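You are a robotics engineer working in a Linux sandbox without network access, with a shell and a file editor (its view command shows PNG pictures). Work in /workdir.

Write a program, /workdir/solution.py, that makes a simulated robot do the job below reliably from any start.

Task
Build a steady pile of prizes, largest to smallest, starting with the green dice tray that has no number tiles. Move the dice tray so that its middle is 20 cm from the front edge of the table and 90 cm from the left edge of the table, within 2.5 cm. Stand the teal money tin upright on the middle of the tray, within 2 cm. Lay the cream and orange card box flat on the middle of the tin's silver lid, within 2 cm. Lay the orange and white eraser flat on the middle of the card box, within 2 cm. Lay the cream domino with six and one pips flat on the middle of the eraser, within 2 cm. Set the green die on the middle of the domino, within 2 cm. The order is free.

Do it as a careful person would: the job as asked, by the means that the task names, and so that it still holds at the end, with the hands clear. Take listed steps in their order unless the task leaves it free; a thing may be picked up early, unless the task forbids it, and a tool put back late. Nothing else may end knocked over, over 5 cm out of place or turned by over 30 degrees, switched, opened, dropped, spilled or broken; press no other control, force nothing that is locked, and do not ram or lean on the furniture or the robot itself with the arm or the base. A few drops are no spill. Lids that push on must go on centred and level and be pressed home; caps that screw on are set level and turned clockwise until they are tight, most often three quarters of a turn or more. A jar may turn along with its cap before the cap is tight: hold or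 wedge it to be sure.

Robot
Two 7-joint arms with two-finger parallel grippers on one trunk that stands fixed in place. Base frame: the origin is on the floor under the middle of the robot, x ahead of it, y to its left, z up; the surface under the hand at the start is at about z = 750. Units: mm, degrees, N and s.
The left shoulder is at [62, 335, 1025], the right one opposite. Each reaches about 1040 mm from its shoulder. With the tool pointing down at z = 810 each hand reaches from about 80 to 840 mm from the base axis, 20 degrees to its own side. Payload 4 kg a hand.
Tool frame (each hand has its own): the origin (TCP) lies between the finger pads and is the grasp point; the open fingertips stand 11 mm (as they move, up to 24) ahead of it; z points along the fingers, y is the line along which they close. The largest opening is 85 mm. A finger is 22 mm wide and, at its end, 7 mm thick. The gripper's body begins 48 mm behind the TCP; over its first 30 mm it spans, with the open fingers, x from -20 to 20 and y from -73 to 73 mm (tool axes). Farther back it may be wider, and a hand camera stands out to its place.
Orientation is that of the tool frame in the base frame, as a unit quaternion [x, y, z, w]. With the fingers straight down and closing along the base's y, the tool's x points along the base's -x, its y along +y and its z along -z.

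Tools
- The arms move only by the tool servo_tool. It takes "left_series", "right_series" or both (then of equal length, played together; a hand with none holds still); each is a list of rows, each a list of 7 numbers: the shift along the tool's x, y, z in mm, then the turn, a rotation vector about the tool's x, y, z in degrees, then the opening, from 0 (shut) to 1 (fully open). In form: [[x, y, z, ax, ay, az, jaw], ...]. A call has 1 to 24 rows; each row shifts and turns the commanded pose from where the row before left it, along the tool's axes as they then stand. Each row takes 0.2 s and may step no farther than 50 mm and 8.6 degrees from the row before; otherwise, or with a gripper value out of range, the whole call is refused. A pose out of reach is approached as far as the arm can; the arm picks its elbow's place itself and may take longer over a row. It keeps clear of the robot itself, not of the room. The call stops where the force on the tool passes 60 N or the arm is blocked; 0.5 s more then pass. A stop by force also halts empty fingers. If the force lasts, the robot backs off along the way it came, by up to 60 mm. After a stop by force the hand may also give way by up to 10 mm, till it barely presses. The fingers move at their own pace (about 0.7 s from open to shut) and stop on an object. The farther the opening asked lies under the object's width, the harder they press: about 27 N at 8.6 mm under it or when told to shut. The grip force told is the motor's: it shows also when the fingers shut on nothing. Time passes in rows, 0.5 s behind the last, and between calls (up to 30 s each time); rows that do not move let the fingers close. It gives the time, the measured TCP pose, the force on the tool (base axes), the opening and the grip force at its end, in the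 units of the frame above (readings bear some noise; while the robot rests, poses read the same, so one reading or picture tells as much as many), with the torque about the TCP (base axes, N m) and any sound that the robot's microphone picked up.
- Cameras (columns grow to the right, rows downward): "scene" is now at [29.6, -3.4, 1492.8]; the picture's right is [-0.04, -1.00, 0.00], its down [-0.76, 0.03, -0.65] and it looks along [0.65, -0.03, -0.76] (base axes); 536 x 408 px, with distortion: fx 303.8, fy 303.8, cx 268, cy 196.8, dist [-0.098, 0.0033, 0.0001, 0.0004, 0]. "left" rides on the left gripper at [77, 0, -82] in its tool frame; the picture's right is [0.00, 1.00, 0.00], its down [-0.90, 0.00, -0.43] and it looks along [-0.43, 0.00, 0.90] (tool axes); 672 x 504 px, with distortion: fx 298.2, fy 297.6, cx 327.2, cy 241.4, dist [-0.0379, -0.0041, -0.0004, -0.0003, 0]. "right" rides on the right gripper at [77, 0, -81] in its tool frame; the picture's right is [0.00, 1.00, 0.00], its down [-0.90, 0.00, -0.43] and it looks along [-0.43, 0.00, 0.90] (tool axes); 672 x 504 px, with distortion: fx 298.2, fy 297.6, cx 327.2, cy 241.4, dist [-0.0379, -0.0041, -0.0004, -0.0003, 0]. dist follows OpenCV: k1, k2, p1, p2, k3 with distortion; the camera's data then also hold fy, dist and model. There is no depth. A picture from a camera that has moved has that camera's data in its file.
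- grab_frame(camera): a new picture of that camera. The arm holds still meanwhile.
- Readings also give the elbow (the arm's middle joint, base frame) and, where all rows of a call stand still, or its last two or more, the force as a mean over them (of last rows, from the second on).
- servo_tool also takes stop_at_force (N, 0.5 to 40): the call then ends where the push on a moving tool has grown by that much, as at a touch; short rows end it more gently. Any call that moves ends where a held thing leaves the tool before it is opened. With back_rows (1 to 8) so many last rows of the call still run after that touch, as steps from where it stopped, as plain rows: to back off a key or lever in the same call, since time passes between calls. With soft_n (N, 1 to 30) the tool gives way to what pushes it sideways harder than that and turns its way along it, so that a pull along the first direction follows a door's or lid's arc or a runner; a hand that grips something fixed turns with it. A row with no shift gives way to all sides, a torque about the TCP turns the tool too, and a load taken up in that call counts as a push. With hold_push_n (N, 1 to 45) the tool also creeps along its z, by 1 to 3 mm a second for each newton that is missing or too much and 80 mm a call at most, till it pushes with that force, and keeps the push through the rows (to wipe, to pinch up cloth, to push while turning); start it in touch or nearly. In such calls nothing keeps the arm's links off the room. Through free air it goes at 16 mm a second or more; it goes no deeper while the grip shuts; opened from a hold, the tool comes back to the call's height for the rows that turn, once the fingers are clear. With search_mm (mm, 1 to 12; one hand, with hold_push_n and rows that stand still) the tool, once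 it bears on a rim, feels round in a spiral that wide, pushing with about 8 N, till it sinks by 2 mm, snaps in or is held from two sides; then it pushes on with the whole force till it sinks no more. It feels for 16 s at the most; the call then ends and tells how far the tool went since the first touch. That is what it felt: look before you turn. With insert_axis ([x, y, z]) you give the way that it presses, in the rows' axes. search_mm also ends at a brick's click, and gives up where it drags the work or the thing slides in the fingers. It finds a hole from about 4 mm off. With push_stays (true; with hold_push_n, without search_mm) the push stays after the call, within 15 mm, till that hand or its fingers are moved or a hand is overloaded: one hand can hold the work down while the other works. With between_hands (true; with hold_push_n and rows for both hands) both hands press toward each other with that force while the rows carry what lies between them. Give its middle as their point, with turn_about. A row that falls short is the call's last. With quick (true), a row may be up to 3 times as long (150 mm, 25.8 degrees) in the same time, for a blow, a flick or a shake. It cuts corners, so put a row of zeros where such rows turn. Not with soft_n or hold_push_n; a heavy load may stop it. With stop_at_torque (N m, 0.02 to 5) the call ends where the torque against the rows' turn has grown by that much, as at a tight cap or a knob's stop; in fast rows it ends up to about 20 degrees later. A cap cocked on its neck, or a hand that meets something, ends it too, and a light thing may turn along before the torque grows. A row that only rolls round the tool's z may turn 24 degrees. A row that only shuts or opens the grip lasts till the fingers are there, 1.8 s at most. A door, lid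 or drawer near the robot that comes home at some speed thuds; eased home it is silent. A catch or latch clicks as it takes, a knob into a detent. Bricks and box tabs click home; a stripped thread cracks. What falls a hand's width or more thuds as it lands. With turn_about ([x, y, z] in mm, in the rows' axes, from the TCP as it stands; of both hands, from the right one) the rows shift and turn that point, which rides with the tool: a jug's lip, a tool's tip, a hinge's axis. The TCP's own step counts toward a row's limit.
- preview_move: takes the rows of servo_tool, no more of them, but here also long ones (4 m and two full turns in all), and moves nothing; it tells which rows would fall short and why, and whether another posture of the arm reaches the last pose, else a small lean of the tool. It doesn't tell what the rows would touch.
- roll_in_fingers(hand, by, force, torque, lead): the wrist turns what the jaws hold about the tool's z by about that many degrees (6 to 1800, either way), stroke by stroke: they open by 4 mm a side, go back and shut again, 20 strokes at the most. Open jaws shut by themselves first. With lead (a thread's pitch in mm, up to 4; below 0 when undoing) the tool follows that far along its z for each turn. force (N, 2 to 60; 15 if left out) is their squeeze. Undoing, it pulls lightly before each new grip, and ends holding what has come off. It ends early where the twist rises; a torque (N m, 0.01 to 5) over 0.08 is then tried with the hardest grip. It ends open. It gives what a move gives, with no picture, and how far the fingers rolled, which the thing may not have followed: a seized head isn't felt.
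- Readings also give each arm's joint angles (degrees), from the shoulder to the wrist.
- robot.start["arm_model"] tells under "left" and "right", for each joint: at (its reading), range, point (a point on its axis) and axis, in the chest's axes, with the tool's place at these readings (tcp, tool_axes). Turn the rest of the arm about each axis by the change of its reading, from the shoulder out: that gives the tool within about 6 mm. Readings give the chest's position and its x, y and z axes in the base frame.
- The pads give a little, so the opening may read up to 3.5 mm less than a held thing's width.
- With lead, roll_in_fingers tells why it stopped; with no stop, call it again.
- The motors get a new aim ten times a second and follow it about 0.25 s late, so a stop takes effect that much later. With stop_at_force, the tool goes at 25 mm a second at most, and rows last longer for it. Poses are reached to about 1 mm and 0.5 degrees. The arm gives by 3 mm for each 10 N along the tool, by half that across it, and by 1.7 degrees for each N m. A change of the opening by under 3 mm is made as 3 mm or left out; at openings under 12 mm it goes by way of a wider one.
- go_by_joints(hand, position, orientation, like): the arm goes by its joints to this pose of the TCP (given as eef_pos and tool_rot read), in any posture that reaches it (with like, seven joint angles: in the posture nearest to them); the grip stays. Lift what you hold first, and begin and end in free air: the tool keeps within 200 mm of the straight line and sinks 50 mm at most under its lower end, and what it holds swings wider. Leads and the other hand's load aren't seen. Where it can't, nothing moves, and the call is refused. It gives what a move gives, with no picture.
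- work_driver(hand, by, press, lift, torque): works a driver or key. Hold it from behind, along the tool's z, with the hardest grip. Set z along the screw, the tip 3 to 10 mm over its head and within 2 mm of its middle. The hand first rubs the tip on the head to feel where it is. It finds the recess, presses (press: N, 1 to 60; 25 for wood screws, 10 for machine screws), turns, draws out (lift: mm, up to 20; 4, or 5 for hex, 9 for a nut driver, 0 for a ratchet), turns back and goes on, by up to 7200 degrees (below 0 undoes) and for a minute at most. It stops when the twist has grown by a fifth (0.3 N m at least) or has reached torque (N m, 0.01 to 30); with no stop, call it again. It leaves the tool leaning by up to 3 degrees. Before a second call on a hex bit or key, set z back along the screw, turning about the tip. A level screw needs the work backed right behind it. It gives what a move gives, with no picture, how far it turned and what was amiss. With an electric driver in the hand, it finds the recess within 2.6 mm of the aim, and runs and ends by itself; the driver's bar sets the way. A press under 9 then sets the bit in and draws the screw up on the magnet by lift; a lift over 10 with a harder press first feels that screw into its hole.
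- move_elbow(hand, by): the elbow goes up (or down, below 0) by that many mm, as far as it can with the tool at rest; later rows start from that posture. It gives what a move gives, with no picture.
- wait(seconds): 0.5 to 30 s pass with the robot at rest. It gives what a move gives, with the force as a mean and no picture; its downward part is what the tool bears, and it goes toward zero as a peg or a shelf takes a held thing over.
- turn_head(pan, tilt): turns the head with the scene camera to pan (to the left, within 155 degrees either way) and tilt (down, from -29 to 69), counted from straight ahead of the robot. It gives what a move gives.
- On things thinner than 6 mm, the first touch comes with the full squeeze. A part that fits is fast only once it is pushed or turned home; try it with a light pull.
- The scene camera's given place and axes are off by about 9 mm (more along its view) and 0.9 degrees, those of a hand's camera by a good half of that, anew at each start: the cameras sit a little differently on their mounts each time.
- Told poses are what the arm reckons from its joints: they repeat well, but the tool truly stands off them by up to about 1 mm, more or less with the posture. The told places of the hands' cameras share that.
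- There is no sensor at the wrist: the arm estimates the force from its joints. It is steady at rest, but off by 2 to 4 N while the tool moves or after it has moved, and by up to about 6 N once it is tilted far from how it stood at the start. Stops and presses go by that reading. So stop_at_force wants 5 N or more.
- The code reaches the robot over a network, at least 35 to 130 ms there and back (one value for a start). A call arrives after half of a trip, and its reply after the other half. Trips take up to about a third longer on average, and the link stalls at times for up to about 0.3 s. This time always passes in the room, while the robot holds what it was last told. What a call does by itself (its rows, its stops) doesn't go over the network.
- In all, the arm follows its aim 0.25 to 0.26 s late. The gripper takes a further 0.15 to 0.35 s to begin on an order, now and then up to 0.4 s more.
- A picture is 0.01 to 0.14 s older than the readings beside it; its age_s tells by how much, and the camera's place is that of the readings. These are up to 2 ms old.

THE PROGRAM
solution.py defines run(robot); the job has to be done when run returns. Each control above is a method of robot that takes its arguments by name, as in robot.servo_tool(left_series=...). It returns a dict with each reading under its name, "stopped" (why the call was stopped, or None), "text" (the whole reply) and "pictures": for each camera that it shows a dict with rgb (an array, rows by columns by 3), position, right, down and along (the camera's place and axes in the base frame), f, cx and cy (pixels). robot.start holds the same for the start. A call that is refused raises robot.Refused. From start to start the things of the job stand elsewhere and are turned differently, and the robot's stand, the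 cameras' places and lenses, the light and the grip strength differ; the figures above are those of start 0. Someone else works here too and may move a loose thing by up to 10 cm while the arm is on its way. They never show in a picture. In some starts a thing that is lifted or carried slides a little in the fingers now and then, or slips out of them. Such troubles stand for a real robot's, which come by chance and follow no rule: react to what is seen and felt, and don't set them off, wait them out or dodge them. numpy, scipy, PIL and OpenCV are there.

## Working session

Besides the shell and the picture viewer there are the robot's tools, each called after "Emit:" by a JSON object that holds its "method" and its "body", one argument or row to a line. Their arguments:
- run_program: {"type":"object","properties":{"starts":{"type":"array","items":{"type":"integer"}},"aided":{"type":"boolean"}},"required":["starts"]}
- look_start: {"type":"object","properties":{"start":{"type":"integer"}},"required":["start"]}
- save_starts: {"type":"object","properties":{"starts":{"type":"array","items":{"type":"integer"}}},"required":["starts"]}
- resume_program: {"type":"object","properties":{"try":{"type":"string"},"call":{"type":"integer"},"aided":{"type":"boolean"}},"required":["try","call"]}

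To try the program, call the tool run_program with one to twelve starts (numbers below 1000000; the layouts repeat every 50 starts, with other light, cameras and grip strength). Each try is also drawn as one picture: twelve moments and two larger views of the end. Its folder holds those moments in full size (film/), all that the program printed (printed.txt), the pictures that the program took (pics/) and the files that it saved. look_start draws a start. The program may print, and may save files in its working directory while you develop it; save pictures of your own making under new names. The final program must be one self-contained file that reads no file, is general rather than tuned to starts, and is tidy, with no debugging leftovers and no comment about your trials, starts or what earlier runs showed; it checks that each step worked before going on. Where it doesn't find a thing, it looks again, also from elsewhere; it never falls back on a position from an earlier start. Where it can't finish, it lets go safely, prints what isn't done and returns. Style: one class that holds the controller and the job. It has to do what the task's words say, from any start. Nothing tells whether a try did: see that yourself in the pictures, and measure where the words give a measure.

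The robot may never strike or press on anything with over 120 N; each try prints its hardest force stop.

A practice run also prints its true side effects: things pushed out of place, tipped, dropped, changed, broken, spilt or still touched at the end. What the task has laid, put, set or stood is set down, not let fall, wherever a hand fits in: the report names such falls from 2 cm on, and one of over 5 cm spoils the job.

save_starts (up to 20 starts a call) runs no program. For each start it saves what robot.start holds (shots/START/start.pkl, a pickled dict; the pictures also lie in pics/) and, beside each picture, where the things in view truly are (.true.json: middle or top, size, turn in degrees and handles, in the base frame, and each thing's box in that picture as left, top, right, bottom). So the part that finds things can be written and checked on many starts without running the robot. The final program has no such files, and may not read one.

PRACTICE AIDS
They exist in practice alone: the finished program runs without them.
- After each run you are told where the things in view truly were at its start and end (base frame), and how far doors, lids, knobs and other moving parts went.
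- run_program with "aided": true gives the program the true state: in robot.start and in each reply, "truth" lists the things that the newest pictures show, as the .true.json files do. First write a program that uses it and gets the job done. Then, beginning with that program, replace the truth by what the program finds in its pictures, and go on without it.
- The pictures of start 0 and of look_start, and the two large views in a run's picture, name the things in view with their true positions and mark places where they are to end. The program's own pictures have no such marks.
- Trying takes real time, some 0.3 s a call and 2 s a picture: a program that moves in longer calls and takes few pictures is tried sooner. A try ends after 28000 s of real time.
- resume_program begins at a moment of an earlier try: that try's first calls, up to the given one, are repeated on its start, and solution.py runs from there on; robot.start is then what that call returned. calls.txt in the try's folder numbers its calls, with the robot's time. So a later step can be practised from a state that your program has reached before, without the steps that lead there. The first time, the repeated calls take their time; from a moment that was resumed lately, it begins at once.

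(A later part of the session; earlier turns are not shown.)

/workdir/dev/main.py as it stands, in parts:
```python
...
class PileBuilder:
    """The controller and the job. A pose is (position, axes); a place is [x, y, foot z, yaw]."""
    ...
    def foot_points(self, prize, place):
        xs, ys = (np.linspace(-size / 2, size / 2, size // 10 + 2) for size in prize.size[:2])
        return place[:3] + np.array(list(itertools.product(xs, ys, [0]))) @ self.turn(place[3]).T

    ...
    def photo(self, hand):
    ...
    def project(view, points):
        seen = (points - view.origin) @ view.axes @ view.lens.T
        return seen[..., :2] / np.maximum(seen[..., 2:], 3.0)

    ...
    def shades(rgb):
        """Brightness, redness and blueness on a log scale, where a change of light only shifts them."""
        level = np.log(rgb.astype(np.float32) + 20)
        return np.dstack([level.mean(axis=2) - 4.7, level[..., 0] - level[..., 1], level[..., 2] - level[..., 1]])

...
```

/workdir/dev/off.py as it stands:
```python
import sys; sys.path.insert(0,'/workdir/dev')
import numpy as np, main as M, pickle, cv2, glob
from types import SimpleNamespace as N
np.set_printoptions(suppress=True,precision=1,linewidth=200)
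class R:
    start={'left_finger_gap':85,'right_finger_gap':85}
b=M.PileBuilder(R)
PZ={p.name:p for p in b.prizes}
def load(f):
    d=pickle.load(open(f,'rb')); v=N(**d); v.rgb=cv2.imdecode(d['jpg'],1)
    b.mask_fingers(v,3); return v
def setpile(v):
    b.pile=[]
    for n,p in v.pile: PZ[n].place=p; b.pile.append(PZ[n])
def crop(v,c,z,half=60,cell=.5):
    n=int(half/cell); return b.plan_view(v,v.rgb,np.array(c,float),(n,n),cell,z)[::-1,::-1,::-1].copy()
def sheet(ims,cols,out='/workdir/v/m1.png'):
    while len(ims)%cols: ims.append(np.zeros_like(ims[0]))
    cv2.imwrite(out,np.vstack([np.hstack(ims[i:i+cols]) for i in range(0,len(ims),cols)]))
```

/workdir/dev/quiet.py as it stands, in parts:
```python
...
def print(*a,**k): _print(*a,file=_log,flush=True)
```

Emit:
{"method": "run_program", "body": {
  "starts": [202,203,206,207,209,213,219,222],
  "aided": true
}}

```text
start 202: the program ran to its end; ended at 568 s after 295 calls; force stops 0; side effects: none; picture: runs/028_start202/film.png
truly, at the start (base frame, mm): dice tray middle [474.0, 417.0, 769.0], turned -90.0 degrees; table front top [515.0, -50.0, 750.0], turned -90.0 degrees; money tin middle [436.0, -249.0, 793.0], turned -90.0 degrees; dice tray top [474.0, 417.0, 756.0], turned -92.0 degrees; card box middle [865.0, -522.0, 760.0], turned -90.0 degrees; money tin lid middle [436.0, -249.0, 835.0], turned -90.0 degrees; eraser middle [968.0, -135.0, 756.0], turned -90.0 degrees; domino middle [927.0, 243.0, 754.0], turned -90.0 degrees; green die middle [772.0, -321.0, 758.0], turned -91.0 degrees; folded card leaf middle [851.0, 103.0, 764.0], turned to 0.6 degrees (shut -50.0, open 120.0); black sketch pen middle [859.0, 131.0, 755.0], turned 77.0 degrees; pen cap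 middle [850.0, 74.0, 756.0], turned 77.0 degrees
truly, at the end (base frame, mm): dice tray middle [569.0, -50.0, 769.0], turned -90.0 degrees; table front top [515.0, -50.0, 750.0], turned -90.0 degrees; money tin middle [569.0, -48.0, 799.0], turned -90.0 degrees; dice tray top [569.0, -50.0, 756.0], turned -92.0 degrees; card box middle [569.0, -49.0, 857.0], turned -90.0 degrees; money tin lid middle [569.0, -48.0, 841.0], turned -90.0 degrees; eraser middle [567.0, -50.0, 872.0], turned -91.0 degrees; domino middle [567.0, -50.0, 882.0], turned -91.0 degrees; green die middle [566.0, -51.0, 894.0], turned -91.0 degrees; dice tower middle [580.0, -710.0, 865.0], turned -90.0 degrees
truly, parts that move: folded card leaf turns from -50 (shut) to 120 (open) degrees: 0.6 at the start, 0.6 to 0.6 on the way, 0.6 at the end; card box tongue turns from 0 (shut) to 95 (open) degrees: -7.1 at the start, -7.1 to -6.1 on the way, -6.1 at the end; card box left tab turns from 90 (shut) to 95 (open) degrees: 80 at the start, 80 to 80 on the way, 80 at the end; dice cage turns from 0 (shut) to 180 (open) degrees: 0 at the start, 0 to 0 on the way, 0 at the end; number nine tile turns from 0 (shut) to 118 (open) degrees: -0 at the start, -0 to -0 on the way, -0 at the end; number eight tile turns from 0 (shut) to 118 (open) degrees: -0 at the start, -0 to -0 on the way, -0 at the end; number seven tile turns from 0 (shut) to 118 (open) degrees: -0 at the start, -0 to -0 on the way, -0 at the end; dice drawer slides from 0 (shut) to 300 (open) mm: 0 at the start, 0 to 0 on the way, 0 at the end
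The pile is built.
via eraser; heard:thud; DROP domino 120 at [50. 79. 10.] tilt 0; transferfail domino; via domino

start 203: the program ran to its end; ended at 1088 s after 577 calls; force stops 0; side effects: none; picture: runs/028_start203/film.png
truly, at the start (base frame, mm): dice tray middle [520.0, 284.0, 769.0], turned -90.0 degrees; table front top [515.0, -50.0, 750.0], turned -90.0 degrees; money tin middle [589.0, -352.0, 793.0], turned -90.0 degrees; dice tray top [520.0, 284.0, 756.0], turned -92.0 degrees; card box middle [724.0, -252.0, 760.0], turned -90.0 degrees; money tin lid middle [589.0, -352.0, 835.0], turned -90.0 degrees; eraser middle [852.0, -208.0, 756.0], turned -90.0 degrees; domino middle [946.0, 171.0, 754.0], turned -90.0 degrees; green die middle [895.0, -163.0, 758.0], turned 0.0 degrees; folded card leaf middle [851.0, 103.0, 764.0], turned to 0.6 degrees (shut -50.0, open 120.0); pen cap middle [850.0, 74.0, 756.0], turned 77.0 degrees; card box tongue middle [674.0, -252.0, 769.0], turned to -7.1 degrees (shut 0.0, open 95.0); black sketch pen middle [859.0, 131.0, 755.0], turned 77.0 degrees; card box left tab middle [678.0, -224.0, 760.0], turned to 80.0 degrees (shut 90.0, open 95.0); card box flap middle [672.0, -252.0, 758.0], turned to 38.8 degrees (shut 0.0, open 90.0); blue die middle [861.0, -23.0, 759.0], turned -82.0 degrees
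truly, at the end (base frame, mm): dice tray middle [568.0, -47.0, 769.0], turned -90.0 degrees; table front top [515.0, -50.0, 750.0], turned -90.0 degrees; money tin middle [570.0, -46.0, 799.0], turned 90.0 degrees; dice tray top [568.0, -47.0, 756.0], turned -92.0 degrees; card box middle [572.0, -45.0, 857.0], turned -90.0 degrees; money tin lid middle [570.0, -46.0, 841.0], turned 90.0 degrees; eraser middle [571.0, -44.0, 872.0], turned -89.0 degrees; domino middle [570.0, -44.0, 882.0], turned 91.0 degrees; green die middle [571.0, -45.0, 894.0], turned 1.0 degrees; dice tower middle [580.0, -710.0, 865.0], turned -90.0 degrees
truly, parts that move: folded card leaf turns from -50 (shut) to 120 (open) degrees: 0.6 at the start, 0.6 to 0.6 on the way, 0.6 at the end; card box tongue turns from 0 (shut) to 95 (open) degrees: -7.1 at the start, -7.1 to -5.1 on the way, -5.1 at the end; card box left tab turns from 90 (shut) to 95 (open) degrees: 80 at the start, 80 to 80 on the way, 80 at the end; card box flap turns from 0 (shut) to 90 (open) degrees: 38.8 at the start, 38.8 to 39.8 on the way, 39.8 at the end; dice cage turns from 0 (shut) to 180 (open) degrees: 0 at the start, 0 to 0 on the way, 0 at the end; number nine tile turns from 0 (shut) to 118 (open) degrees: -0 at the start, -0 to -0 on the way, -0 at the end; number eight tile turns from 0 (shut) to 118 (open) degrees: -0 at the start, -0 to -0 on the way, -0 at the end; number seven tile turns from 0 (shut) to 118 (open) degrees: -0 at the start, -0 to -0 on the way, -0 at the end
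The pile is built.
pickfail domino; slide domino; via domino; DROP domino 89 at [59.  2. 10.] tilt 0; transferfail domino; noslide domino; aside eraser; via eraser; pickfail eraser; via eraser; aside domino; noslide domino; aside card box; via card box; aside domino; noslide domino; aside money tin; via money tin; aside domino; via domino; pickfail domino; via domino

start 206: the program ran to its end; ended at 984 s after 567 calls; force stops 0; side effects: none; picture: runs/028_start206/film.png
truly, at the start (base frame, mm): dice tray middle [538.0, 219.0, 769.0], turned -90.0 degrees; table front top [515.0, -50.0, 750.0], turned -90.0 degrees; money tin middle [475.0, -352.0, 793.0], turned -90.0 degrees; dice tray top [538.0, 219.0, 756.0], turned -92.0 degrees; card box middle [700.0, -221.0, 760.0], turned -90.0 degrees; money tin lid middle [475.0, -352.0, 835.0], turned -90.0 degrees; eraser middle [670.0, 134.0, 756.0], turned -90.0 degrees; domino middle [723.0, 265.0, 754.0], turned -90.0 degrees; green die middle [893.0, -377.0, 758.0], turned -67.0 degrees; card box tongue middle [649.0, -221.0, 769.0], turned to -7.1 degrees (shut 0.0, open 95.0); card box flap middle [648.0, -221.0, 758.0], turned to 38.8 degrees (shut 0.0, open 90.0)
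truly, at the end (base frame, mm): dice tray middle [567.0, -48.0, 769.0], turned -90.0 degrees; table front top [515.0, -50.0, 750.0], turned -90.0 degrees; money tin middle [567.0, -47.0, 799.0], turned -90.0 degrees; dice tray top [567.0, -48.0, 756.0], turned -92.0 degrees; card box middle [569.0, -45.0, 857.0], turned -89.0 degrees; money tin lid middle [567.0, -47.0, 841.0], turned -90.0 degrees; eraser middle [567.0, -44.0, 872.0], turned -89.0 degrees; domino middle [567.0, -42.0, 882.0], turned 91.0 degrees; green die middle [568.0, -42.0, 894.0], turned -90.0 degrees; dice tower middle [580.0, -710.0, 865.0], turned -90.0 degrees
truly, parts that move: card box tongue turns from 0 (shut) to 95 (open) degrees: -7.1 at the start, -7.1 to -5.1 on the way, -5.1 at the end; card box flap turns from 0 (shut) to 90 (open) degrees: 38.8 at the start, 38.8 to 39.7 on the way, 39.7 at the end; card box right tab turns from 90 (shut) to 95 (open) degrees: 80 at the start, 80 to 80 on the way, 80 at the end; dice cage turns from 0 (shut) to 180 (open) degrees: 0 at the start, 0 to 0 on the way, 0 at the end; folded card leaf turns from -50 (shut) to 120 (open) degrees: 0.6 at the start, 0.6 to 0.6 on the way, 0.6 at the end; number nine tile turns from 0 (shut) to 118 (open) degrees: -0 at the start, -0 to -0 on the way, -0 at the end; number eight tile turns from 0 (shut) to 118 (open) degrees: -0 at the start, -0 to -0 on the way, -0 at the end; number seven tile turns from 0 (shut) to 118 (open) degrees: -0 at the start, -0 to -0 on the way, -0 at the end
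The pile is built.
DROP domino 63 at [-23.  76.  10.] tilt 180; transferfail domino; miss domino v38; m; m; m; m; m; m; m; m; m; UPSET domino v42 True; aside eraser; via eraser; pickfail eraser; via eraser; aside domino; miss domino v52; m; m; m; m; m; m; m; m; m; UPSET domino v56 True; aside card box; via card box; aside domino; miss domino v62; m; m; m; m; m; m; m; m; m; UPSET domino v66 True; aside money tin; via money tin; aside domino; miss domino v72; m; m; m; m; UPSET domino v76 True; via domino

start 207: the program ran to its end; ended at 560 s after 295 calls; force stops 0; side effects: none; picture: runs/028_start207/film.png
truly, at the start (base frame, mm): dice tray middle [470.0, 318.0, 769.0], turned -90.0 degrees; table front top [465.0, 0.0, 750.0], turned -90.0 degrees; money tin middle [453.0, -198.0, 793.0], turned -90.0 degrees; dice tray top [470.0, 318.0, 756.0], turned -92.0 degrees; card box middle [790.0, -174.0, 760.0], turned -90.0 degrees; money tin lid middle [453.0, -198.0, 835.0], turned -90.0 degrees; eraser middle [710.0, 56.0, 756.0], turned -90.0 degrees; domino middle [846.0, 297.0, 754.0], turned -90.0 degrees; green die middle [752.0, -332.0, 758.0], turned -62.0 degrees; card box tongue middle [739.0, -174.0, 769.0], turned to -7.1 degrees (shut 0.0, open 95.0); card box flap middle [738.0, -174.0, 758.0], turned to 38.8 degrees (shut 0.0, open 90.0); card box left tab middle [744.0, -146.0, 760.0], turned to 80.0 degrees (shut 90.0, open 95.0); folded card leaf middle [801.0, 153.0, 764.0], turned to 0.6 degrees (shut -50.0, open 120.0); black sketch pen middle [809.0, 181.0, 755.0], turned 77.0 degrees; pen cap middle [800.0, 124.0, 756.0], turned 77.0 degrees; folded card middle [808.0, 151.0, 750.0], turned -104.0 degrees
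truly, at the end (base frame, mm): dice tray middle [516.0, -1.0, 769.0], turned -90.0 degrees; table front top [465.0, 0.0, 750.0], turned -90.0 degrees; money tin middle [516.0, 3.0, 799.0], turned -90.0 degrees; dice tray top [516.0, -1.0, 756.0], turned -92.0 degrees; card box middle [516.0, 2.0, 857.0], turned -90.0 degrees; money tin lid middle [516.0, 3.0, 841.0], turned -90.0 degrees; eraser middle [515.0, 1.0, 872.0], turned -90.0 degrees; domino middle [516.0, 0.0, 882.0], turned 91.0 degrees; green die middle [516.0, 1.0, 894.0], turned -89.0 degrees; dice tower middle [530.0, -660.0, 865.0], turned -90.0 degrees; white die middle [635.0, 645.0, 758.0], turned -40.0 degrees
truly, parts that move: card box tongue turns from 0 (shut) to 95 (open) degrees: -7.1 at the start, -7.1 to -6 on the way, -6 at the end; card box flap turns from 0 (shut) to 90 (open) degrees: 38.8 at the start, 38.8 to 39.2 on the way, 39.2 at the end; card box left tab turns from 90 (shut) to 95 (open) degrees: 80 at the start, 80 to 80 on the way, 80 at the end; folded card leaf turns from -50 (shut) to 120 (open) degrees: 0.6 at the start, 0.6 to 0.6 on the way, 0.6 at the end; dice cage turns from 0 (shut) to 180 (open) degrees: 0 at the start, 0 to 0 on the way, 0 at the end; number nine tile turns from 0 (shut) to 118 (open) degrees: -0 at the start, -0 to -0 on the way, -0 at the end; number eight tile turns from 0 (shut) to 118 (open) degrees: -0 at the start, -0 to -0 on the way, -0 at the end; number seven tile turns from 0 (shut) to 118 (open) degrees: -0 at the start, -0 to -0 on the way, -0 at the end
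The pile is built.
heard:thud; DROP domino 83 at [ 65. -15.  10.] tilt 180; transferfail domino; miss domino v38; m; m; m; m; UPSET domino v42 True; via domino; pickfail domino

start 209: the program ran to its end; ended at 417 s after 246 calls; force stops 0; side effects: none; picture: runs/028_start209/film.png
truly, at the start (base frame, mm): dice tray middle [500.0, 83.0, 769.0], turned -90.0 degrees; table front top [515.0, 0.0, 750.0], turned -90.0 degrees; money tin middle [555.0, -252.0, 793.0], turned -90.0 degrees; dice tray top [500.0, 83.0, 756.0], turned -92.0 degrees; card box middle [841.0, -204.0, 760.0], turned -90.0 degrees; money tin lid middle [555.0, -252.0, 835.0], turned -90.0 degrees; eraser middle [951.0, 143.0, 756.0], turned -90.0 degrees; domino middle [720.0, 393.0, 754.0], turned -90.0 degrees; green die middle [842.0, -329.0, 758.0], turned -145.0 degrees; card box tongue middle [790.0, -204.0, 769.0], turned to -7.1 degrees (shut 0.0, open 95.0); card box flap middle [789.0, -204.0, 758.0], turned to 38.8 degrees (shut 0.0, open 90.0)
truly, at the end (base frame, mm): dice tray middle [563.0, 2.0, 769.0], turned -90.0 degrees; table front top [515.0, 0.0, 750.0], turned -90.0 degrees; money tin middle [564.0, 3.0, 799.0], turned -90.0 degrees; dice tray top [563.0, 2.0, 756.0], turned -92.0 degrees; card box middle [565.0, 5.0, 857.0], turned -90.0 degrees; money tin lid middle [564.0, 3.0, 841.0], turned -90.0 degrees; eraser middle [951.0, 143.0, 756.0], turned -90.0 degrees; domino middle [720.0, 393.0, 754.0], turned -90.0 degrees; dice tower middle [580.0, -660.0, 865.0], turned -90.0 degrees
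truly, parts that move: card box tongue turns from 0 (shut) to 95 (open) degrees: -7.1 at the start, -7.1 to -6.3 on the way, -6.3 at the end; card box flap turns from 0 (shut) to 90 (open) degrees: 38.8 at the start, 38.8 to 39.7 on the way, 39.7 at the end; dice cage turns from 0 (shut) to 180 (open) degrees: 0 at the start, 0 to 0 on the way, 0 at the end; paper drawer slides from 0 (shut) to 300 (open) mm: 0 at the start, 0 to 0 on the way, 0 at the end; folded card leaf turns from -50 (shut) to 120 (open) degrees: 0.6 at the start, 0.6 to 0.6 on the way, 0.6 at the end; number nine tile turns from 0 (shut) to 118 (open) degrees: -0 at the start, -0 to -0 on the way, -0 at the end; number eight tile turns from 0 (shut) to 118 (open) degrees: -0 at the start, -0 to -0 on the way, -0 at the end; dice drawer slides from 0 (shut) to 300 (open) mm: 0 at the start, 0 to 0 on the way, 0 at the end
Stopped: the eraser was not found. Not piled up: eraser, domino, green die.
miss eraser v28; m; m; m; m; m; m; m; m

start 213: the program ran to its end; ended at 1109 s after 635 calls; force stops 0; side effects: none; picture: runs/028_start213/film.png
truly, at the start (base frame, mm): dice tray middle [468.0, 505.0, 769.0], turned -90.0 degrees; table front top [465.0, 0.0, 750.0], turned -90.0 degrees; money tin middle [395.0, -334.0, 793.0], turned -90.0 degrees; dice tray top [468.0, 505.0, 756.0], turned -92.0 degrees; card box middle [745.0, -316.0, 760.0], turned -90.0 degrees; money tin lid middle [395.0, -334.0, 835.0], turned -90.0 degrees; eraser middle [666.0, -76.0, 756.0], turned -90.0 degrees; domino middle [751.0, 113.0, 754.0], turned -90.0 degrees; green die middle [845.0, -126.0, 758.0], turned -167.0 degrees; card box tongue middle [694.0, -316.0, 769.0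], turned to -7.1 degrees (shut 0.0, open 95.0); card box left tab middle [699.0, -288.0, 760.0], turned to 80.0 degrees (shut 90.0, open 95.0); card box flap middle [693.0, -316.0, 758.0], turned to 38.8 degrees (shut 0.0, open 90.0)
truly, at the end (base frame, mm): dice tray middle [518.0, 0.0, 769.0], turned -90.0 degrees; table front top [465.0, 0.0, 750.0], turned -90.0 degrees; money tin middle [517.0, 1.0, 799.0], turned -90.0 degrees; dice tray top [518.0, 0.0, 756.0], turned -92.0 degrees; card box middle [517.0, 3.0, 857.0], turned -90.0 degrees; money tin lid middle [517.0, 1.0, 841.0], turned -90.0 degrees; eraser middle [517.0, 1.0, 872.0], turned -90.0 degrees; domino middle [517.0, 2.0, 882.0], turned 90.0 degrees; green die middle [518.0, 1.0, 894.0], turned 180.0 degrees; dice tower middle [530.0, -660.0, 865.0], turned -90.0 degrees
truly, parts that move: card box tongue turns from 0 (shut) to 95 (open) degrees: -7.1 at the start, -7.1 to -3.8 on the way, -3.8 at the end; card box left tab turns from 90 (shut) to 95 (open) degrees: 80 at the start, 80 to 80 on the way, 80 at the end; card box flap turns from 0 (shut) to 90 (open) degrees: 38.8 at the start, 38.8 to 45.6 on the way, 43.6 at the end; dice cage turns from 0 (shut) to 180 (open) degrees: 0 at the start, 0 to 0 on the way, 0 at the end; number nine tile turns from 0 (shut) to 118 (open) degrees: -0 at the start, -0 to -0 on the way, -0 at the end; number eight tile turns from 0 (shut) to 118 (open) degrees: -0 at the start, -0 to -0 on the way, -0 at the end; number seven tile turns from 0 (shut) to 118 (open) degrees: -0 at the start, -0 to -0 on the way, -0 at the end; number six tile turns from 0 (shut) to 118 (open) degrees: -0 at the start, -0 to -0 on the way, -0 at the end
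The pile is built.
STOP stopped in row 3 (right hand): the held thing left; transferfail card box; STOP stopped in row 7 (right hand): the held thing left; transferfail card box; heard:thud; DROP domino 98 at [58. 71. 10.] tilt 180; transferfail domino; miss domino v48; m; m; m; m; m; m; m; m; m; UPSET domino v52 True; aside eraser; via eraser; aside domino; miss domino v58; m; m; m; m; m; m; m; m; m; UPSET domino v62 True; aside card box; via card box; aside domino; miss domino v68; m; m; m; m; m; m; m; m; m; UPSET domino v72 True; aside money tin; via money tin; aside domino; miss domino v78; m; m; m; m; m; m; m; m; m; UPSET domino v82 True; slide domino; miss domino v83; m; m; m; m; UPSET domino v87 True; via domino; STOP stopped in row 10 (left hand): the held thing left; transferfail domino

start 219: the program ran to its end; ended at 430 s after 247 calls; force stops 0; side effects: none; picture: runs/028_start219/film.png
truly, at the start (base frame, mm): dice tray middle [685.0, 235.0, 769.0], turned -90.0 degrees; table front top [565.0, 0.0, 750.0], turned -90.0 degrees; money tin middle [661.0, -434.0, 793.0], turned -90.0 degrees; dice tray top [685.0, 235.0, 756.0], turned -92.0 degrees; card box middle [878.0, -205.0, 760.0], turned -90.0 degrees; money tin lid middle [661.0, -434.0, 835.0], turned -90.0 degrees; eraser middle [838.0, -43.0, 756.0], turned -90.0 degrees; domino middle [981.0, 180.0, 754.0], turned -90.0 degrees; green die middle [881.0, -50.0, 758.0], turned -103.0 degrees; card box tongue middle [827.0, -205.0, 769.0], turned to -7.1 degrees (shut 0.0, open 95.0); card box flap middle [826.0, -205.0, 758.0], turned to 38.8 degrees (shut 0.0, open 90.0); dice tower middle [630.0, -660.0, 865.0], turned -90.0 degrees; paper drawer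 middle [628.0, -550.0, 643.0], slid to 0.0 (shut 0.0, open 300.0)
truly, at the end (base frame, mm): dice tray middle [614.0, 2.0, 769.0], turned -90.0 degrees; table front top [565.0, 0.0, 750.0], turned -90.0 degrees; money tin middle [614.0, 2.0, 799.0], turned -90.0 degrees; dice tray top [614.0, 2.0, 756.0], turned -92.0 degrees; card box middle [615.0, 2.0, 857.0], turned -90.0 degrees; money tin lid middle [614.0, 2.0, 841.0], turned -90.0 degrees; eraser middle [838.0, -43.0, 756.0], turned -90.0 degrees; domino middle [981.0, 180.0, 754.0], turned -90.0 degrees; green die middle [881.0, -50.0, 758.0], turned -103.0 degrees; dice tower middle [630.0, -660.0, 865.0], turned -90.0 degrees
truly, parts that move: card box tongue turns from 0 (shut) to 95 (open) degrees: -7.1 at the start, -7.1 to -6.5 on the way, -6.5 at the end; card box flap turns from 0 (shut) to 90 (open) degrees: 38.8 at the start, 38.8 to 39 on the way, 39 at the end; paper drawer slides from 0 (shut) to 300 (open) mm: 0 at the start, 0 to 0 on the way, 0 at the end; dice cage turns from 0 (shut) to 180 (open) degrees: 0 at the start, 0 to 0 on the way, 0 at the end; folded card leaf turns from -50 (shut) to 120 (open) degrees: 0.6 at the start, 0.6 to 0.6 on the way, 0.6 at the end; dice drawer slides from 0 (shut) to 300 (open) mm: 0 at the start, 0 to 0 on the way, 0 at the end; number nine tile turns from 0 (shut) to 118 (open) degrees: -0 at the start, -0 to -0 on the way, -0 at the end; card box left tab turns from 90 (shut) to 95 (open) degrees: 80 at the start, 80 to 80 on the way, 80 at the end
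Stopped: the eraser was not found. Not piled up: eraser, domino, green die.
miss eraser v28; m; m; m; m; m; m; m; m

start 222: the program ran to its end; ended at 1453 s after 841 calls; force stops 0; side effects: eraser on the floor; picture: runs/028_start222/film.png
truly, at the start (base frame, mm): dice tray middle [490.0, 138.0, 769.0], turned -90.0 degrees; table front top [565.0, 0.0, 750.0], turned -90.0 degrees; money tin middle [618.0, -450.0, 793.0], turned -90.0 degrees; dice tray top [490.0, 138.0, 756.0], turned -92.0 degrees; card box middle [867.0, -307.0, 760.0], turned -90.0 degrees; money tin lid middle [618.0, -450.0, 835.0], turned -90.0 degrees; eraser middle [804.0, 100.0, 756.0], turned -90.0 degrees; domino middle [766.0, 177.0, 754.0], turned -90.0 degrees; green die middle [947.0, -65.0, 758.0], turned 170.0 degrees
truly, at the end (base frame, mm): dice tray middle [617.0, 0.0, 769.0], turned -90.0 degrees; table front top [565.0, 0.0, 750.0], turned -90.0 degrees; money tin middle [618.0, 2.0, 799.0], turned 90.0 degrees; dice tray top [617.0, 0.0, 756.0], turned -92.0 degrees; card box middle [618.0, 2.0, 857.0], turned -90.0 degrees; money tin lid middle [618.0, 2.0, 841.0], turned 90.0 degrees; eraser middle [281.0, -32.0, 6.0], turned 163.0 degrees; domino middle [659.0, 234.0, 754.0], turned -89.0 degrees; green die middle [947.0, -65.0, 758.0], turned 170.0 degrees; dice tower middle [630.0, -660.0, 865.0], turned -90.0 degrees
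truly, parts that move: card box tongue turns from 0 (shut) to 95 (open) degrees: -7.1 at the start, -7.1 to 1.8 on the way, 1.8 at the end; card box flap turns from 0 (shut) to 90 (open) degrees: 38.8 at the start, 38.8 to 39.8 on the way, 39.8 at the end; card box left tab turns from 90 (shut) to 95 (open) degrees: 80 at the start, 80 to 80 on the way, 80 at the end; paper drawer slides from 0 (shut) to 300 (open) mm: 0 at the start, 0 to 0 on the way, 0 at the end; dice drawer slides from 0 (shut) to 300 (open) mm: 0 at the start, 0 to 0 on the way, 0 at the end; folded card leaf turns from -50 (shut) to 120 (open) degrees: 0.6 at the start, 0.6 to 0.6 on the way, 0.6 at the end; card box right tab turns from 90 (shut) to 95 (open) degrees: 80 at the start, 80 to 80 on the way, 80 at the end; number nine tile turns from 0 (shut) to 118 (open) degrees: -0 at the start, -0 to -0 on the way, -0 at the end
Stopped: the eraser was not found. Not piled up: eraser, domino, green die.
DROP domino 54 at [44. 73. 10.] tilt 0; transferfail domino; via domino; heard:thud; miss eraser v43; m; m; m; m; UPSET eraser v47 True; off eraser; miss eraser v48; m; off eraser; via eraser; pickfail eraser; miss eraser v52; m; m; m; m; UPSET eraser v56 True; off eraser; aside card box; via card box; aside eraser; miss eraser v62; m; m; m; m; UPSET eraser v66 True; slide eraser; miss eraser v67; m; m; m; m; UPSET eraser v71 True; aside money tin; via money tin; aside eraser; miss eraser v77; m; m; m; m; UPSET eraser v81 False; miss eraser v94; m; m; m; m; m; m; m; m; m; m; m; m; m; m; m; m; m; m; m; m; m; m; m; m; m; m
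```

```bash
cd /workdir && for r in 209 219; do grep -E "^(cand eraser|spot eraser)" runs/028_start$r/log.txt | sed -e 's/array//g' -e 's/  */ /g'| cut -c1-220; echo; done
```

```text
cand eraser [([951.5, 143.7, 750. , 0. ]), ([843.5, 5.7, 750. , 105. ]), ([740.2, 382. , 750. , 270. ])] 10.5
spot eraser v 28 None [(0.75, 750)] err None ([951.0, 143.0, 756.0], 0)
spot eraser v 29 None [(0.71, 750), (0.5, 756), (0.5, 846), (0.59, 866), (0.57, 788)] err None ([951.0, 143.0, 756.0], 0)
spot eraser v 30 None [(0.58, 750)] err None ([951.0, 143.0, 756.0], 0)
cand eraser [([950.4, 145.8, 750. , 0. ]), ([868.4, -8.2, 750. , 195. ]), ([700.2, 404.3, 750. , 105. ])] 6.4
spot eraser v 43 None [(0.76, 750)] err None ([951.0, 143.0, 756.0], 0)
spot eraser v 44 None [(0.59, 750)] err None ([951.0, 143.0, 756.0], 0)
spot eraser v 45 None [(0.58, 750)] err None None
cand eraser [([951.3, 143.5, 750. , 0. ]), ([883.3, 10. , 750. , 270. ]), ([697.4, 385. , 750. , 90. ])] 7.9
spot eraser v 58 None [(0.75, 750)] err None ([951.0, 143.0, 756.0], 0)
spot eraser v 59 None [(0.72, 750)] err None ([951.0, 143.0, 756.0], 0)
spot eraser v 60 None [(0.58, 750)] err None None

cand eraser [([837.5, -42.7, 750. , 0. ]), ([917.5, -10.7, 750. , 195. ]), ([997.5, 200.3, 750. , 270. ])] 7.8
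spot eraser v 28 None [(0.59, 750), (0.47, 756), (0.48, 846), (0.58, 866), (0.55, 788)] err None ([838.0, -43.0, 756.0], 0)
spot eraser v 29 None [(0.72, 750)] err None ([838.0, -43.0, 756.0], 0)
spot eraser v 30 None [(0.62, 750)] err None ([838.0, -43.0, 756.0], 0)
cand eraser [([838.9, -42.7, 750. , 0. ]), ([ 527.7, -105.2, 750. , 165. ]), ([998.9, 165.3, 750. , 270. ])] 6.7
spot eraser v 43 None [(0.76, 750), (0.48, 756), (0.49, 846), (0.59, 866), (0.55, 788)] err None ([838.0, -43.0, 756.0], 0)
spot eraser v 44 None [(0.41, 750), (0.37, 756), (0.37, 846), (0.54, 866), (0.37, 788)] err None ([838.0, -43.0, 756.0], 0)
spot eraser v 45 None [(0.63, 750)] err None ([838.0, -43.0, 756.0], 0)
cand eraser [([837.7, -43.1, 750. , 0. ]), ([ 540.5, -109.1, 750. , 150. ]), ([999.2, 165.4, 750. , 270. ])] 6.4
spot eraser v 58 None [(0.69, 750), (0.47, 756), (0.47, 846), (0.58, 866), (0.54, 788)] err None ([838.0, -43.0, 756.0], 0)
spot eraser v 59 None [(0.37, 750), (0.39, 756), (0.52, 846), (0.55, 866), (0.55, 788)] err None ([838.0, -43.0, 756.0], 0)
spot eraser v 60 None [(0.63, 750)] err None ([838.0, -43.0, 756.0], 0)
```

```bash
cd /workdir && cat > t37.py <<'E'
import sys,time,itertools; sys.path.insert(0,'dev')
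from off import *
ims=[]
for r,ns in (('028_start209',(28,29,43,59)),('028_start219',(28,29,43,58))):
  for n in ns:
    v=load(f'runs/{r}/v{n:03d}.pkl'); t=v.T['eraser']
    ims.append(crop(v,t['centre'][:2],762,90,.65)); print(r,n,v.origin,v.hand)
sheet(ims,4)
E
timeout 200 python3 t37.py; cat t28.py
```

```text
028_start209 28 [ 873.4  161.1 1053.5] left
028_start209 29 [ 793.3   27.5 1059.2] left
028_start209 43 [ 871.9  162.9 1054.3] left
028_start209 59 [ 832.9   30.3 1060.2] left
028_start219 28 [ 781.9  -61.7 1048.4] right
028_start219 29 [ 839.6  -39.  1043.2] right
028_start219 43 [ 795.8  -23.  1054.7] left
028_start219 58 [ 794.9  -23.4 1055.1] left
import re,glob,pickle,collections,numpy as np
S=collections.defaultdict(list); U=[]
for f in sorted(glob.glob('runs/01[4-9]*/log.txt')+glob.glob('runs/02*/log.txt')):
    z=None
    for l in open(f):
        if l.startswith('  cmd'):
            m=re.search(r'\[\s*([-\d.]+)\s+([-\d.]+)\s+([-\d.]+)\s*\] F',l); z=float(m[3]) if m else z
        if not l.startswith('spot'): continue
        m=re.match(r'spot (.*) v (\d+) (None|\[[^\]]*\]) (\[.*\]) err (None|\[[^\]]*\]) \((\[.*\]), (\d+)\)',l)
        if not m: continue
        name,n,p,sc,err,c,tilt=m.groups(); sc=eval(sc); c=eval(c); tilt=int(tilt)
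        h={'dice tray':38,'money tin':90,'card box':20,'eraser':12,'domino':8,'green die':16}[name]
        foot=c[2]-h/2 if name!='money tin' else c[2]-88
        stage='far' if z-c[2]>130 else 'mid' if z-c[2]>28 else 'close'
        if 10<tilt<170 and name!='green die':
            if p!='None' and stage=='far': U.append((f[5:-8],n,name,tilt,sc,err,c))
            continue
        s=[a for a,b in sc if abs(b-foot)<3.5]
        if s and p!='None': S[name,stage,'table' if foot<753 else 'felt' if foot<760 else 'pile'].append(s[0])
for k in sorted(S): v=np.sort(S[k]); print(k,len(v),v[:4],np.median(v))
for u in U: print(u)
```

View /workdir/v/m1.png

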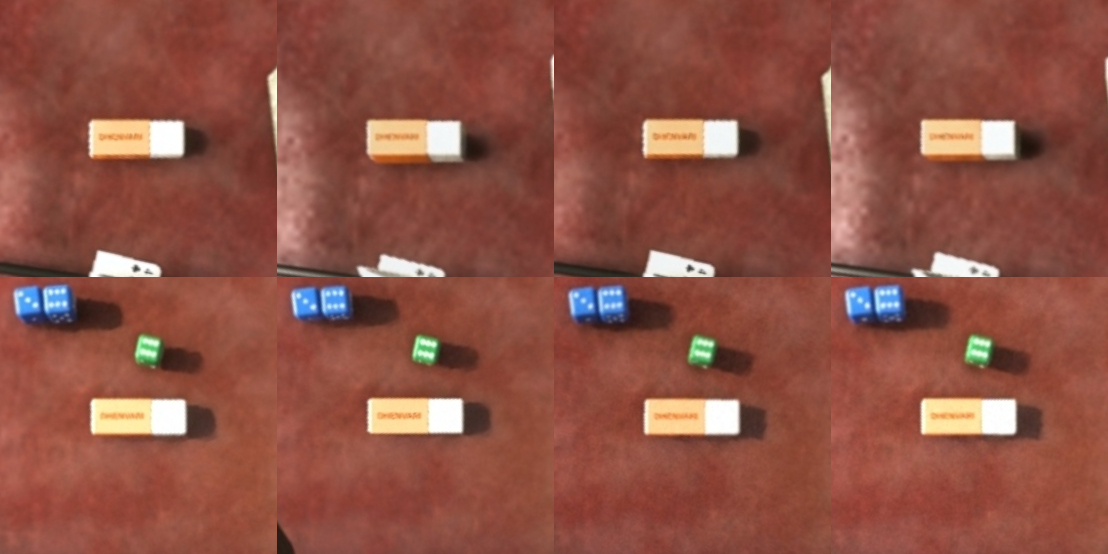

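```bash
cd /workdir && ls shots | tr '\n' ' '; ls shots/$(ls shots | head -1) shots/$(ls shots | head -1)/pics; grep -o 'sure=[0-9.]*' dev/main_v4.py; ls runs | sed 's/.*start//' | sort -un | wc -l; du -sh runs; df -h . | tail -1
```

```text
0 1 10 11 12 13 14 15 16 17 18 19 2 20 21 22 23 24 25 26 27 28 29 3 4 5 6 7 8 9 shots/0:
pics
start.pkl

shots/0/pics:
000_left.json
000_left.png
000_left.true.json
000_right.json
000_right.png
000_right.true.json
000_scene.json
000_scene.png
000_scene.true.json
sure=0.68
sure=0.48
sure=0.58
sure=0.66
sure=0.52
sure=0.45
80
5.5G	runs
/dev/vda        252G  7.0G   75G   9% /
```

Emit:
{"method": "save_starts", "body": {
  "starts": [1000,1001,1002,1003,1004,1005,1006,1007,1008,1009,1010,1011,1012,1013,1014,1015,1016,1017,1018,1019]
}}

```text
shots/1000: start.pkl, pics/000_scene.true.json, pics/000_right.true.json, pics/000_left.true.json
shots/1001: start.pkl, pics/000_scene.true.json, pics/000_right.true.json, pics/000_left.true.json
shots/1002: start.pkl, pics/000_scene.true.json, pics/000_right.true.json, pics/000_left.true.json
shots/1003: start.pkl, pics/000_scene.true.json, pics/000_right.true.json, pics/000_left.true.json
shots/1004: start.pkl, pics/000_scene.true.json, pics/000_right.true.json, pics/000_left.true.json
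shots/1005: start.pkl, pics/000_scene.true.json, pics/000_right.true.json, pics/000_left.true.json
shots/1006: start.pkl, pics/000_scene.true.json, pics/000_right.true.json, pics/000_left.true.json
shots/1007: start.pkl, pics/000_scene.true.json, pics/000_right.true.json, pics/000_left.true.json
shots/1008: start.pkl, pics/000_scene.true.json, pics/000_right.true.json, pics/000_left.true.json
shots/1009: start.pkl, pics/000_scene.true.json, pics/000_right.true.json, pics/000_left.true.json
shots/1010: start.pkl, pics/000_scene.true.json, pics/000_right.true.json, pics/000_left.true.json
shots/1011: start.pkl, pics/000_scene.true.json, pics/000_right.true.json, pics/000_left.true.json
shots/1012: start.pkl, pics/000_scene.true.json, pics/000_right.true.json, pics/000_left.true.json
shots/1013: start.pkl, pics/000_scene.true.json, pics/000_right.true.json, pics/000_left.true.json
shots/1014: start.pkl, pics/000_scene.true.json, pics/000_right.true.json, pics/000_left.true.json
shots/1015: start.pkl, pics/000_scene.true.json, pics/000_right.true.json, pics/000_left.true.json
shots/1016: start.pkl, pics/000_scene.true.json, pics/000_right.true.json, pics/000_left.true.json
shots/1017: start.pkl, pics/000_scene.true.json, pics/000_right.true.json, pics/000_left.true.json
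shots/1018: start.pkl, pics/000_scene.true.json, pics/000_right.true.json, pics/000_left.true.json
shots/1019: start.pkl, pics/000_scene.true.json, pics/000_right.true.json, pics/000_left.true.json
```

Emit:
{"method": "save_starts", "body": {
  "starts": [1020,1021,1022,1023,1024,1025,1026,1027,1028,1029,1050,1051,1052,1053,1054,1055,1056,1057,1058,1059]
}}

```text
shots/1020: start.pkl, pics/000_scene.true.json, pics/000_right.true.json, pics/000_left.true.json
shots/1021: start.pkl, pics/000_scene.true.json, pics/000_right.true.json, pics/000_left.true.json
shots/1022: start.pkl, pics/000_scene.true.json, pics/000_right.true.json, pics/000_left.true.json
shots/1023: start.pkl, pics/000_scene.true.json, pics/000_right.true.json, pics/000_left.true.json
shots/1024: start.pkl, pics/000_scene.true.json, pics/000_right.true.json, pics/000_left.true.json
shots/1025: start.pkl, pics/000_scene.true.json, pics/000_right.true.json, pics/000_left.true.json
shots/1026: start.pkl, pics/000_scene.true.json, pics/000_right.true.json, pics/000_left.true.json
shots/1027: start.pkl, pics/000_scene.true.json, pics/000_right.true.json, pics/000_left.true.json
shots/1028: start.pkl, pics/000_scene.true.json, pics/000_right.true.json, pics/000_left.true.json
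shots/1029: start.pkl, pics/000_scene.true.json, pics/000_right.true.json, pics/000_left.true.json
shots/1050: start.pkl, pics/000_scene.true.json, pics/000_right.true.json, pics/000_left.true.json
shots/1051: start.pkl, pics/000_scene.true.json, pics/000_right.true.json, pics/000_left.true.json
shots/1052: start.pkl, pics/000_scene.true.json, pics/000_right.true.json, pics/000_left.true.json
shots/1053: start.pkl, pics/000_scene.true.json, pics/000_right.true.json, pics/000_left.true.json
shots/1054: start.pkl, pics/000_scene.true.json, pics/000_right.true.json, pics/000_left.true.json
shots/1055: start.pkl, pics/000_scene.true.json, pics/000_right.true.json, pics/000_left.true.json
shots/1056: start.pkl, pics/000_scene.true.json, pics/000_right.true.json, pics/000_left.true.json
shots/1057: start.pkl, pics/000_scene.true.json, pics/000_right.true.json, pics/000_left.true.json
shots/1058: start.pkl, pics/000_scene.true.json, pics/000_right.true.json, pics/000_left.true.json
shots/1059: start.pkl, pics/000_scene.true.json, pics/000_right.true.json, pics/000_left.true.json
```

Emit:
{"method": "save_starts", "body": {
  "starts": [1060,1061,1062,1063,1064,1065,1066,1067,1068,1069,1070,1071,1072,1073,1074,1075,1076,1077,1078,1079]
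}}

```text
shots/1060: start.pkl, pics/000_scene.true.json, pics/000_right.true.json, pics/000_left.true.json
shots/1061: start.pkl, pics/000_scene.true.json, pics/000_right.true.json, pics/000_left.true.json
shots/1062: start.pkl, pics/000_scene.true.json, pics/000_right.true.json, pics/000_left.true.json
shots/1063: start.pkl, pics/000_scene.true.json, pics/000_right.true.json, pics/000_left.true.json
shots/1064: start.pkl, pics/000_scene.true.json, pics/000_right.true.json, pics/000_left.true.json
shots/1065: start.pkl, pics/000_scene.true.json, pics/000_right.true.json, pics/000_left.true.json
shots/1066: start.pkl, pics/000_scene.true.json, pics/000_right.true.json, pics/000_left.true.json
shots/1067: start.pkl, pics/000_scene.true.json, pics/000_right.true.json, pics/000_left.true.json
shots/1068: start.pkl, pics/000_scene.true.json, pics/000_right.true.json, pics/000_left.true.json
shots/1069: start.pkl, pics/000_scene.true.json, pics/000_right.true.json, pics/000_left.true.json
shots/1070: start.pkl, pics/000_scene.true.json, pics/000_right.true.json, pics/000_left.true.json
shots/1071: start.pkl, pics/000_scene.true.json, pics/000_right.true.json, pics/000_left.true.json
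shots/1072: start.pkl, pics/000_scene.true.json, pics/000_right.true.json, pics/000_left.true.json
shots/1073: start.pkl, pics/000_scene.true.json, pics/000_right.true.json, pics/000_left.true.json
shots/1074: start.pkl, pics/000_scene.true.json, pics/000_right.true.json, pics/000_left.true.json
shots/1075: start.pkl, pics/000_scene.true.json, pics/000_right.true.json, pics/000_left.true.json
shots/1076: start.pkl, pics/000_scene.true.json, pics/000_right.true.json, pics/000_left.true.json
shots/1077: start.pkl, pics/000_scene.true.json, pics/000_right.true.json, pics/000_left.true.json
shots/1078: start.pkl, pics/000_scene.true.json, pics/000_right.true.json, pics/000_left.true.json
shots/1079: start.pkl, pics/000_scene.true.json, pics/000_right.true.json, pics/000_left.true.json
```

Emit:
{"method": "save_starts", "body": {
  "starts": [1100,1101,1102,1103,1104,1105,1106,1107,1108,1109,1110,1111,1112,1113,1114,1115,1116,1117,1118,1119]
}}

```text
shots/1100: start.pkl, pics/000_scene.true.json, pics/000_right.true.json, pics/000_left.true.json
shots/1101: start.pkl, pics/000_scene.true.json, pics/000_right.true.json, pics/000_left.true.json
shots/1102: start.pkl, pics/000_scene.true.json, pics/000_right.true.json, pics/000_left.true.json
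shots/1103: start.pkl, pics/000_scene.true.json, pics/000_right.true.json, pics/000_left.true.json
shots/1104: start.pkl, pics/000_scene.true.json, pics/000_right.true.json, pics/000_left.true.json
shots/1105: start.pkl, pics/000_scene.true.json, pics/000_right.true.json, pics/000_left.true.json
shots/1106: start.pkl, pics/000_scene.true.json, pics/000_right.true.json, pics/000_left.true.json
shots/1107: start.pkl, pics/000_scene.true.json, pics/000_right.true.json, pics/000_left.true.json
shots/1108: start.pkl, pics/000_scene.true.json, pics/000_right.true.json, pics/000_left.true.json
shots/1109: start.pkl, pics/000_scene.true.json, pics/000_right.true.json, pics/000_left.true.json
shots/1110: start.pkl, pics/000_scene.true.json, pics/000_right.true.json, pics/000_left.true.json
shots/1111: start.pkl, pics/000_scene.true.json, pics/000_right.true.json, pics/000_left.true.json
shots/1112: start.pkl, pics/000_scene.true.json, pics/000_right.true.json, pics/000_left.true.json
shots/1113: start.pkl, pics/000_scene.true.json, pics/000_right.true.json, pics/000_left.true.json
shots/1114: start.pkl, pics/000_scene.true.json, pics/000_right.true.json, pics/000_left.true.json
shots/1115: start.pkl, pics/000_scene.true.json, pics/000_right.true.json, pics/000_left.true.json
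shots/1116: start.pkl, pics/000_scene.true.json, pics/000_right.true.json, pics/000_left.true.json
shots/1117: start.pkl, pics/000_scene.true.json, pics/000_right.true.json, pics/000_left.true.json
shots/1118: start.pkl, pics/000_scene.true.json, pics/000_right.true.json, pics/000_left.true.json
shots/1119: start.pkl, pics/000_scene.true.json, pics/000_right.true.json, pics/000_left.true.json
```

Emit:
{"method": "save_starts", "body": {
  "starts": [1120,1121,1122,1123,1124,1125,1126,1127,1128,1129,1150,1151,1152,1153,1154,1155,1156,1157,1158,1159]
}}

```text
shots/1120: start.pkl, pics/000_scene.true.json, pics/000_right.true.json, pics/000_left.true.json
shots/1121: start.pkl, pics/000_scene.true.json, pics/000_right.true.json, pics/000_left.true.json
shots/1122: start.pkl, pics/000_scene.true.json, pics/000_right.true.json, pics/000_left.true.json
shots/1123: start.pkl, pics/000_scene.true.json, pics/000_right.true.json, pics/000_left.true.json
shots/1124: start.pkl, pics/000_scene.true.json, pics/000_right.true.json, pics/000_left.true.json
shots/1125: start.pkl, pics/000_scene.true.json, pics/000_right.true.json, pics/000_left.true.json
shots/1126: start.pkl, pics/000_scene.true.json, pics/000_right.true.json, pics/000_left.true.json
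shots/1127: start.pkl, pics/000_scene.true.json, pics/000_right.true.json, pics/000_left.true.json
shots/1128: start.pkl, pics/000_scene.true.json, pics/000_right.true.json, pics/000_left.true.json
shots/1129: start.pkl, pics/000_scene.true.json, pics/000_right.true.json, pics/000_left.true.json
shots/1150: start.pkl, pics/000_scene.true.json, pics/000_right.true.json, pics/000_left.true.json
shots/1151: start.pkl, pics/000_scene.true.json, pics/000_right.true.json, pics/000_left.true.json
shots/1152: start.pkl, pics/000_scene.true.json, pics/000_right.true.json, pics/000_left.true.json
shots/1153: start.pkl, pics/000_scene.true.json, pics/000_right.true.json, pics/000_left.true.json
shots/1154: start.pkl, pics/000_scene.true.json, pics/000_right.true.json, pics/000_left.true.json
shots/1155: start.pkl, pics/000_scene.true.json, pics/000_right.true.json, pics/000_left.true.json
shots/1156: start.pkl, pics/000_scene.true.json, pics/000_right.true.json, pics/000_left.true.json
shots/1157: start.pkl, pics/000_scene.true.json, pics/000_right.true.json, pics/000_left.true.json
shots/1158: start.pkl, pics/000_scene.true.json, pics/000_right.true.json, pics/000_left.true.json
shots/1159: start.pkl, pics/000_scene.true.json, pics/000_right.true.json, pics/000_left.true.json
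```

```bash
cd /workdir && python3 - <<'E'
import json,glob,collections,pickle
print(open('shots/1000/pics/000_left.true.json').read()[:900])
d=pickle.load(open('shots/1000/start.pkl','rb')); print(d.keys(), d['pictures']['left'].keys())
c=collections.Counter()
for f in glob.glob('shots/*/pics/000_[lr]*.true.json'):
    t=json.load(open(f)); t=t if isinstance(t,list) else t.get('things',t)
    for x in t: c[x['name']]+=1
print({k:c[k] for k in ('dice tray','money tin','card box','eraser','domino','green die')})
E
```

```text
{"time_s": 0.0, "things": [{"name": "dice tray", "centre": [601.0, 150.0, 769.0], "size": [240.0, 190.0, 38.0], "yaw": -90.0, "tilt": 0, "foot_top_z": [750.0, 788.0], "box": [297, 202, 488, 330]}, {"name": "table front", "top": [565.0, -50.0, 750.0], "size": [1100.0, 250.0], "yaw": -90.0}, {"name": "money tin", "centre": [570.0, -272.0, 793.0], "size": [100.0, 70.0, 86.0], "yaw": -90.0, "tilt": 0, "foot_top_z": [750.0, 836.0], "box": [14, 225, 134, 296]}, {"name": "dice tray", "top": [601.0, 150.0, 756.0], "size": [200.0, 150.0], "yaw": -92.0}, {"name": "card box", "centre": [719.0, -416.0, 760.0], "size": [68.0, 92.0, 20.0], "yaw": -90.0, "tilt": 0, "foot_top_z": [750.0, 770.0], "box": [9, 303, 75, 353]}, {"name": "money tin lid", "centre": [570.0, -272.0, 835.0], "size": [105.0, 75.0, 11.0], "yaw": -90.0, "tilt": 0, "foot_top_z": [829.0, 840.0], "box": [-3, 248, 104, 306]}, {"name": "e
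dict_keys(['stopped', 'text', 'clock', 'left_eef_pos', 'left_tool_rot', 'left_force', 'left_ft_torque', 'left_finger_gap', 'left_gripper_force', 'left_joint angles', 'left_elbow', 'right_eef_pos', 'right_tool_rot', 'right_force', 'right_ft_torque', 'right_finger_gap', 'right_gripper_force', 'right_joint angles', 'right_elbow', 'chest position', 'chest axes', 'head pan, tilt', 'pictures', 'arm_model']) dict_keys(['position', 'right', 'down', 'along', 'f', 'cx', 'cy', 'fy', 'dist', 'model', 'age_s', 'rgb'])
{'dice tray': 520, 'money tin': 260, 'card box': 260, 'eraser': 260, 'domino': 260, 'green die': 256}
```

```bash
cd /workdir && cat > dev/ds.py <<'E'
from off import *
import json
from scipy.spatial.transform import Rotation
TN={'money tin':'money tin lid'}
def shot(s,hand):
    d=pickle.load(open(f'/workdir/shots/{s}/start.pkl','rb'))
    class RR:
        start=d; Refused=Exception
        def wait(**a): return {'stopped':None}
        def grab_frame(**a): return d
    bb=M.PileBuilder(RR); bb.mounts={hand:np.zeros(6)}; v=bb.photo(hand)
    v.T={t['name']:t for t in json.load(open(f'/workdir/shots/{s}/pics/000_{hand}.true.json'))['things'] if 'centre' in t}
    v.id=f'{s}{hand[0]}'; return v
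def shots():
    for s in sorted(int(x.split('/')[-1]) for x in glob.glob('/workdir/shots/*')):
        for h in ('left','right'): yield shot(s,h)
def truth(v,name):
    t=v.T.get(TN.get(name,name))
    if not t: return None
    return np.array([*t['centre'][:2],750,t['yaw']+90])
def angle(v,pl,p):
    d=pl[:3]+[0,0,p.size[2]]-v.origin; return np.degrees(np.arctan2(np.hypot(*d[:2]),-d[2]))
def inview(v,pl,p):
    px=b.project(v,b.foot_points(p,pl)+[0,0,p.size[2]]).astype(int)
    ok=(px[:,0]>=0)&(px[:,0]<672)&(px[:,1]>=0)&(px[:,1]<504)
    return ok.all() and (v.clear[px[:,1],px[:,0]]>0).all()
E
cat > t38.py <<'E'
import sys; sys.path.insert(0,'dev')
from ds import *
import collections
R=[];cnt=collections.Counter()
for v in shots():
    sh=b.shades(v.rgb); m=(sh[...,1]>0.15)&(v.clear>0)
    R.append((v.id,*np.median(v.rgb[m],axis=0),m.mean()))
    for p in b.prizes:
        pl=truth(v,p.name)
        if pl is not None and inview(v,pl,p):
            a=angle(v,pl,p); cnt[p.name,int(a//15)*15]+=1
R.sort(key=lambda r:r[1])
for r in R[:4]+R[4:-6:25]+R[-6:]: print(r[0],np.array(r[1:4]),round(r[4],2))
print(sorted(cnt.items()))
E
timeout 550 python3 t38.py
```

```text
1017r [55. 34. 28.] 0.45
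16l [60. 35. 29.] 0.68
23r [63. 41. 35.] 0.73
1109r [63. 40. 34.] 0.51
1150r [63. 39. 32.] 0.47
1052l [73. 44. 40.] 0.47
14r [77. 48. 41.] 0.71
1103r [79. 51. 42.] 0.6
22l [83. 51. 44.] 0.59
1052r [85. 56. 48.] 0.6
1065r [88. 58. 52.] 0.66
1024l [92. 57. 50.] 0.64
24l [98. 56. 50.] 0.67
1107l [104.  58.  51.] 0.64
1010l [124.  65.  55.] 0.71
1015l [124.  68.  56.] 0.53
3l [125.  72.  63.] 0.62
21l [144.  80.  67.] 0.69
1111l [146.  81.  68.] 0.67
1l [160.  93.  78.] 0.35
[(('card box', 15), 5), (('card box', 30), 40), (('card box', 45), 68), (('dice tray', 0), 6), (('dice tray', 15), 38), (('dice tray', 30), 9), (('domino', 30), 33), (('domino', 45), 94), (('domino', 60), 9), (('eraser', 30), 29), (('eraser', 45), 91), (('eraser', 60), 3), (('green die', 30), 27), (('green die', 45), 144), (('green die', 60), 5), (('money tin', 0), 28), (('money tin', 15), 40), (('money tin', 30), 29), (('money tin', 45), 3)]
```

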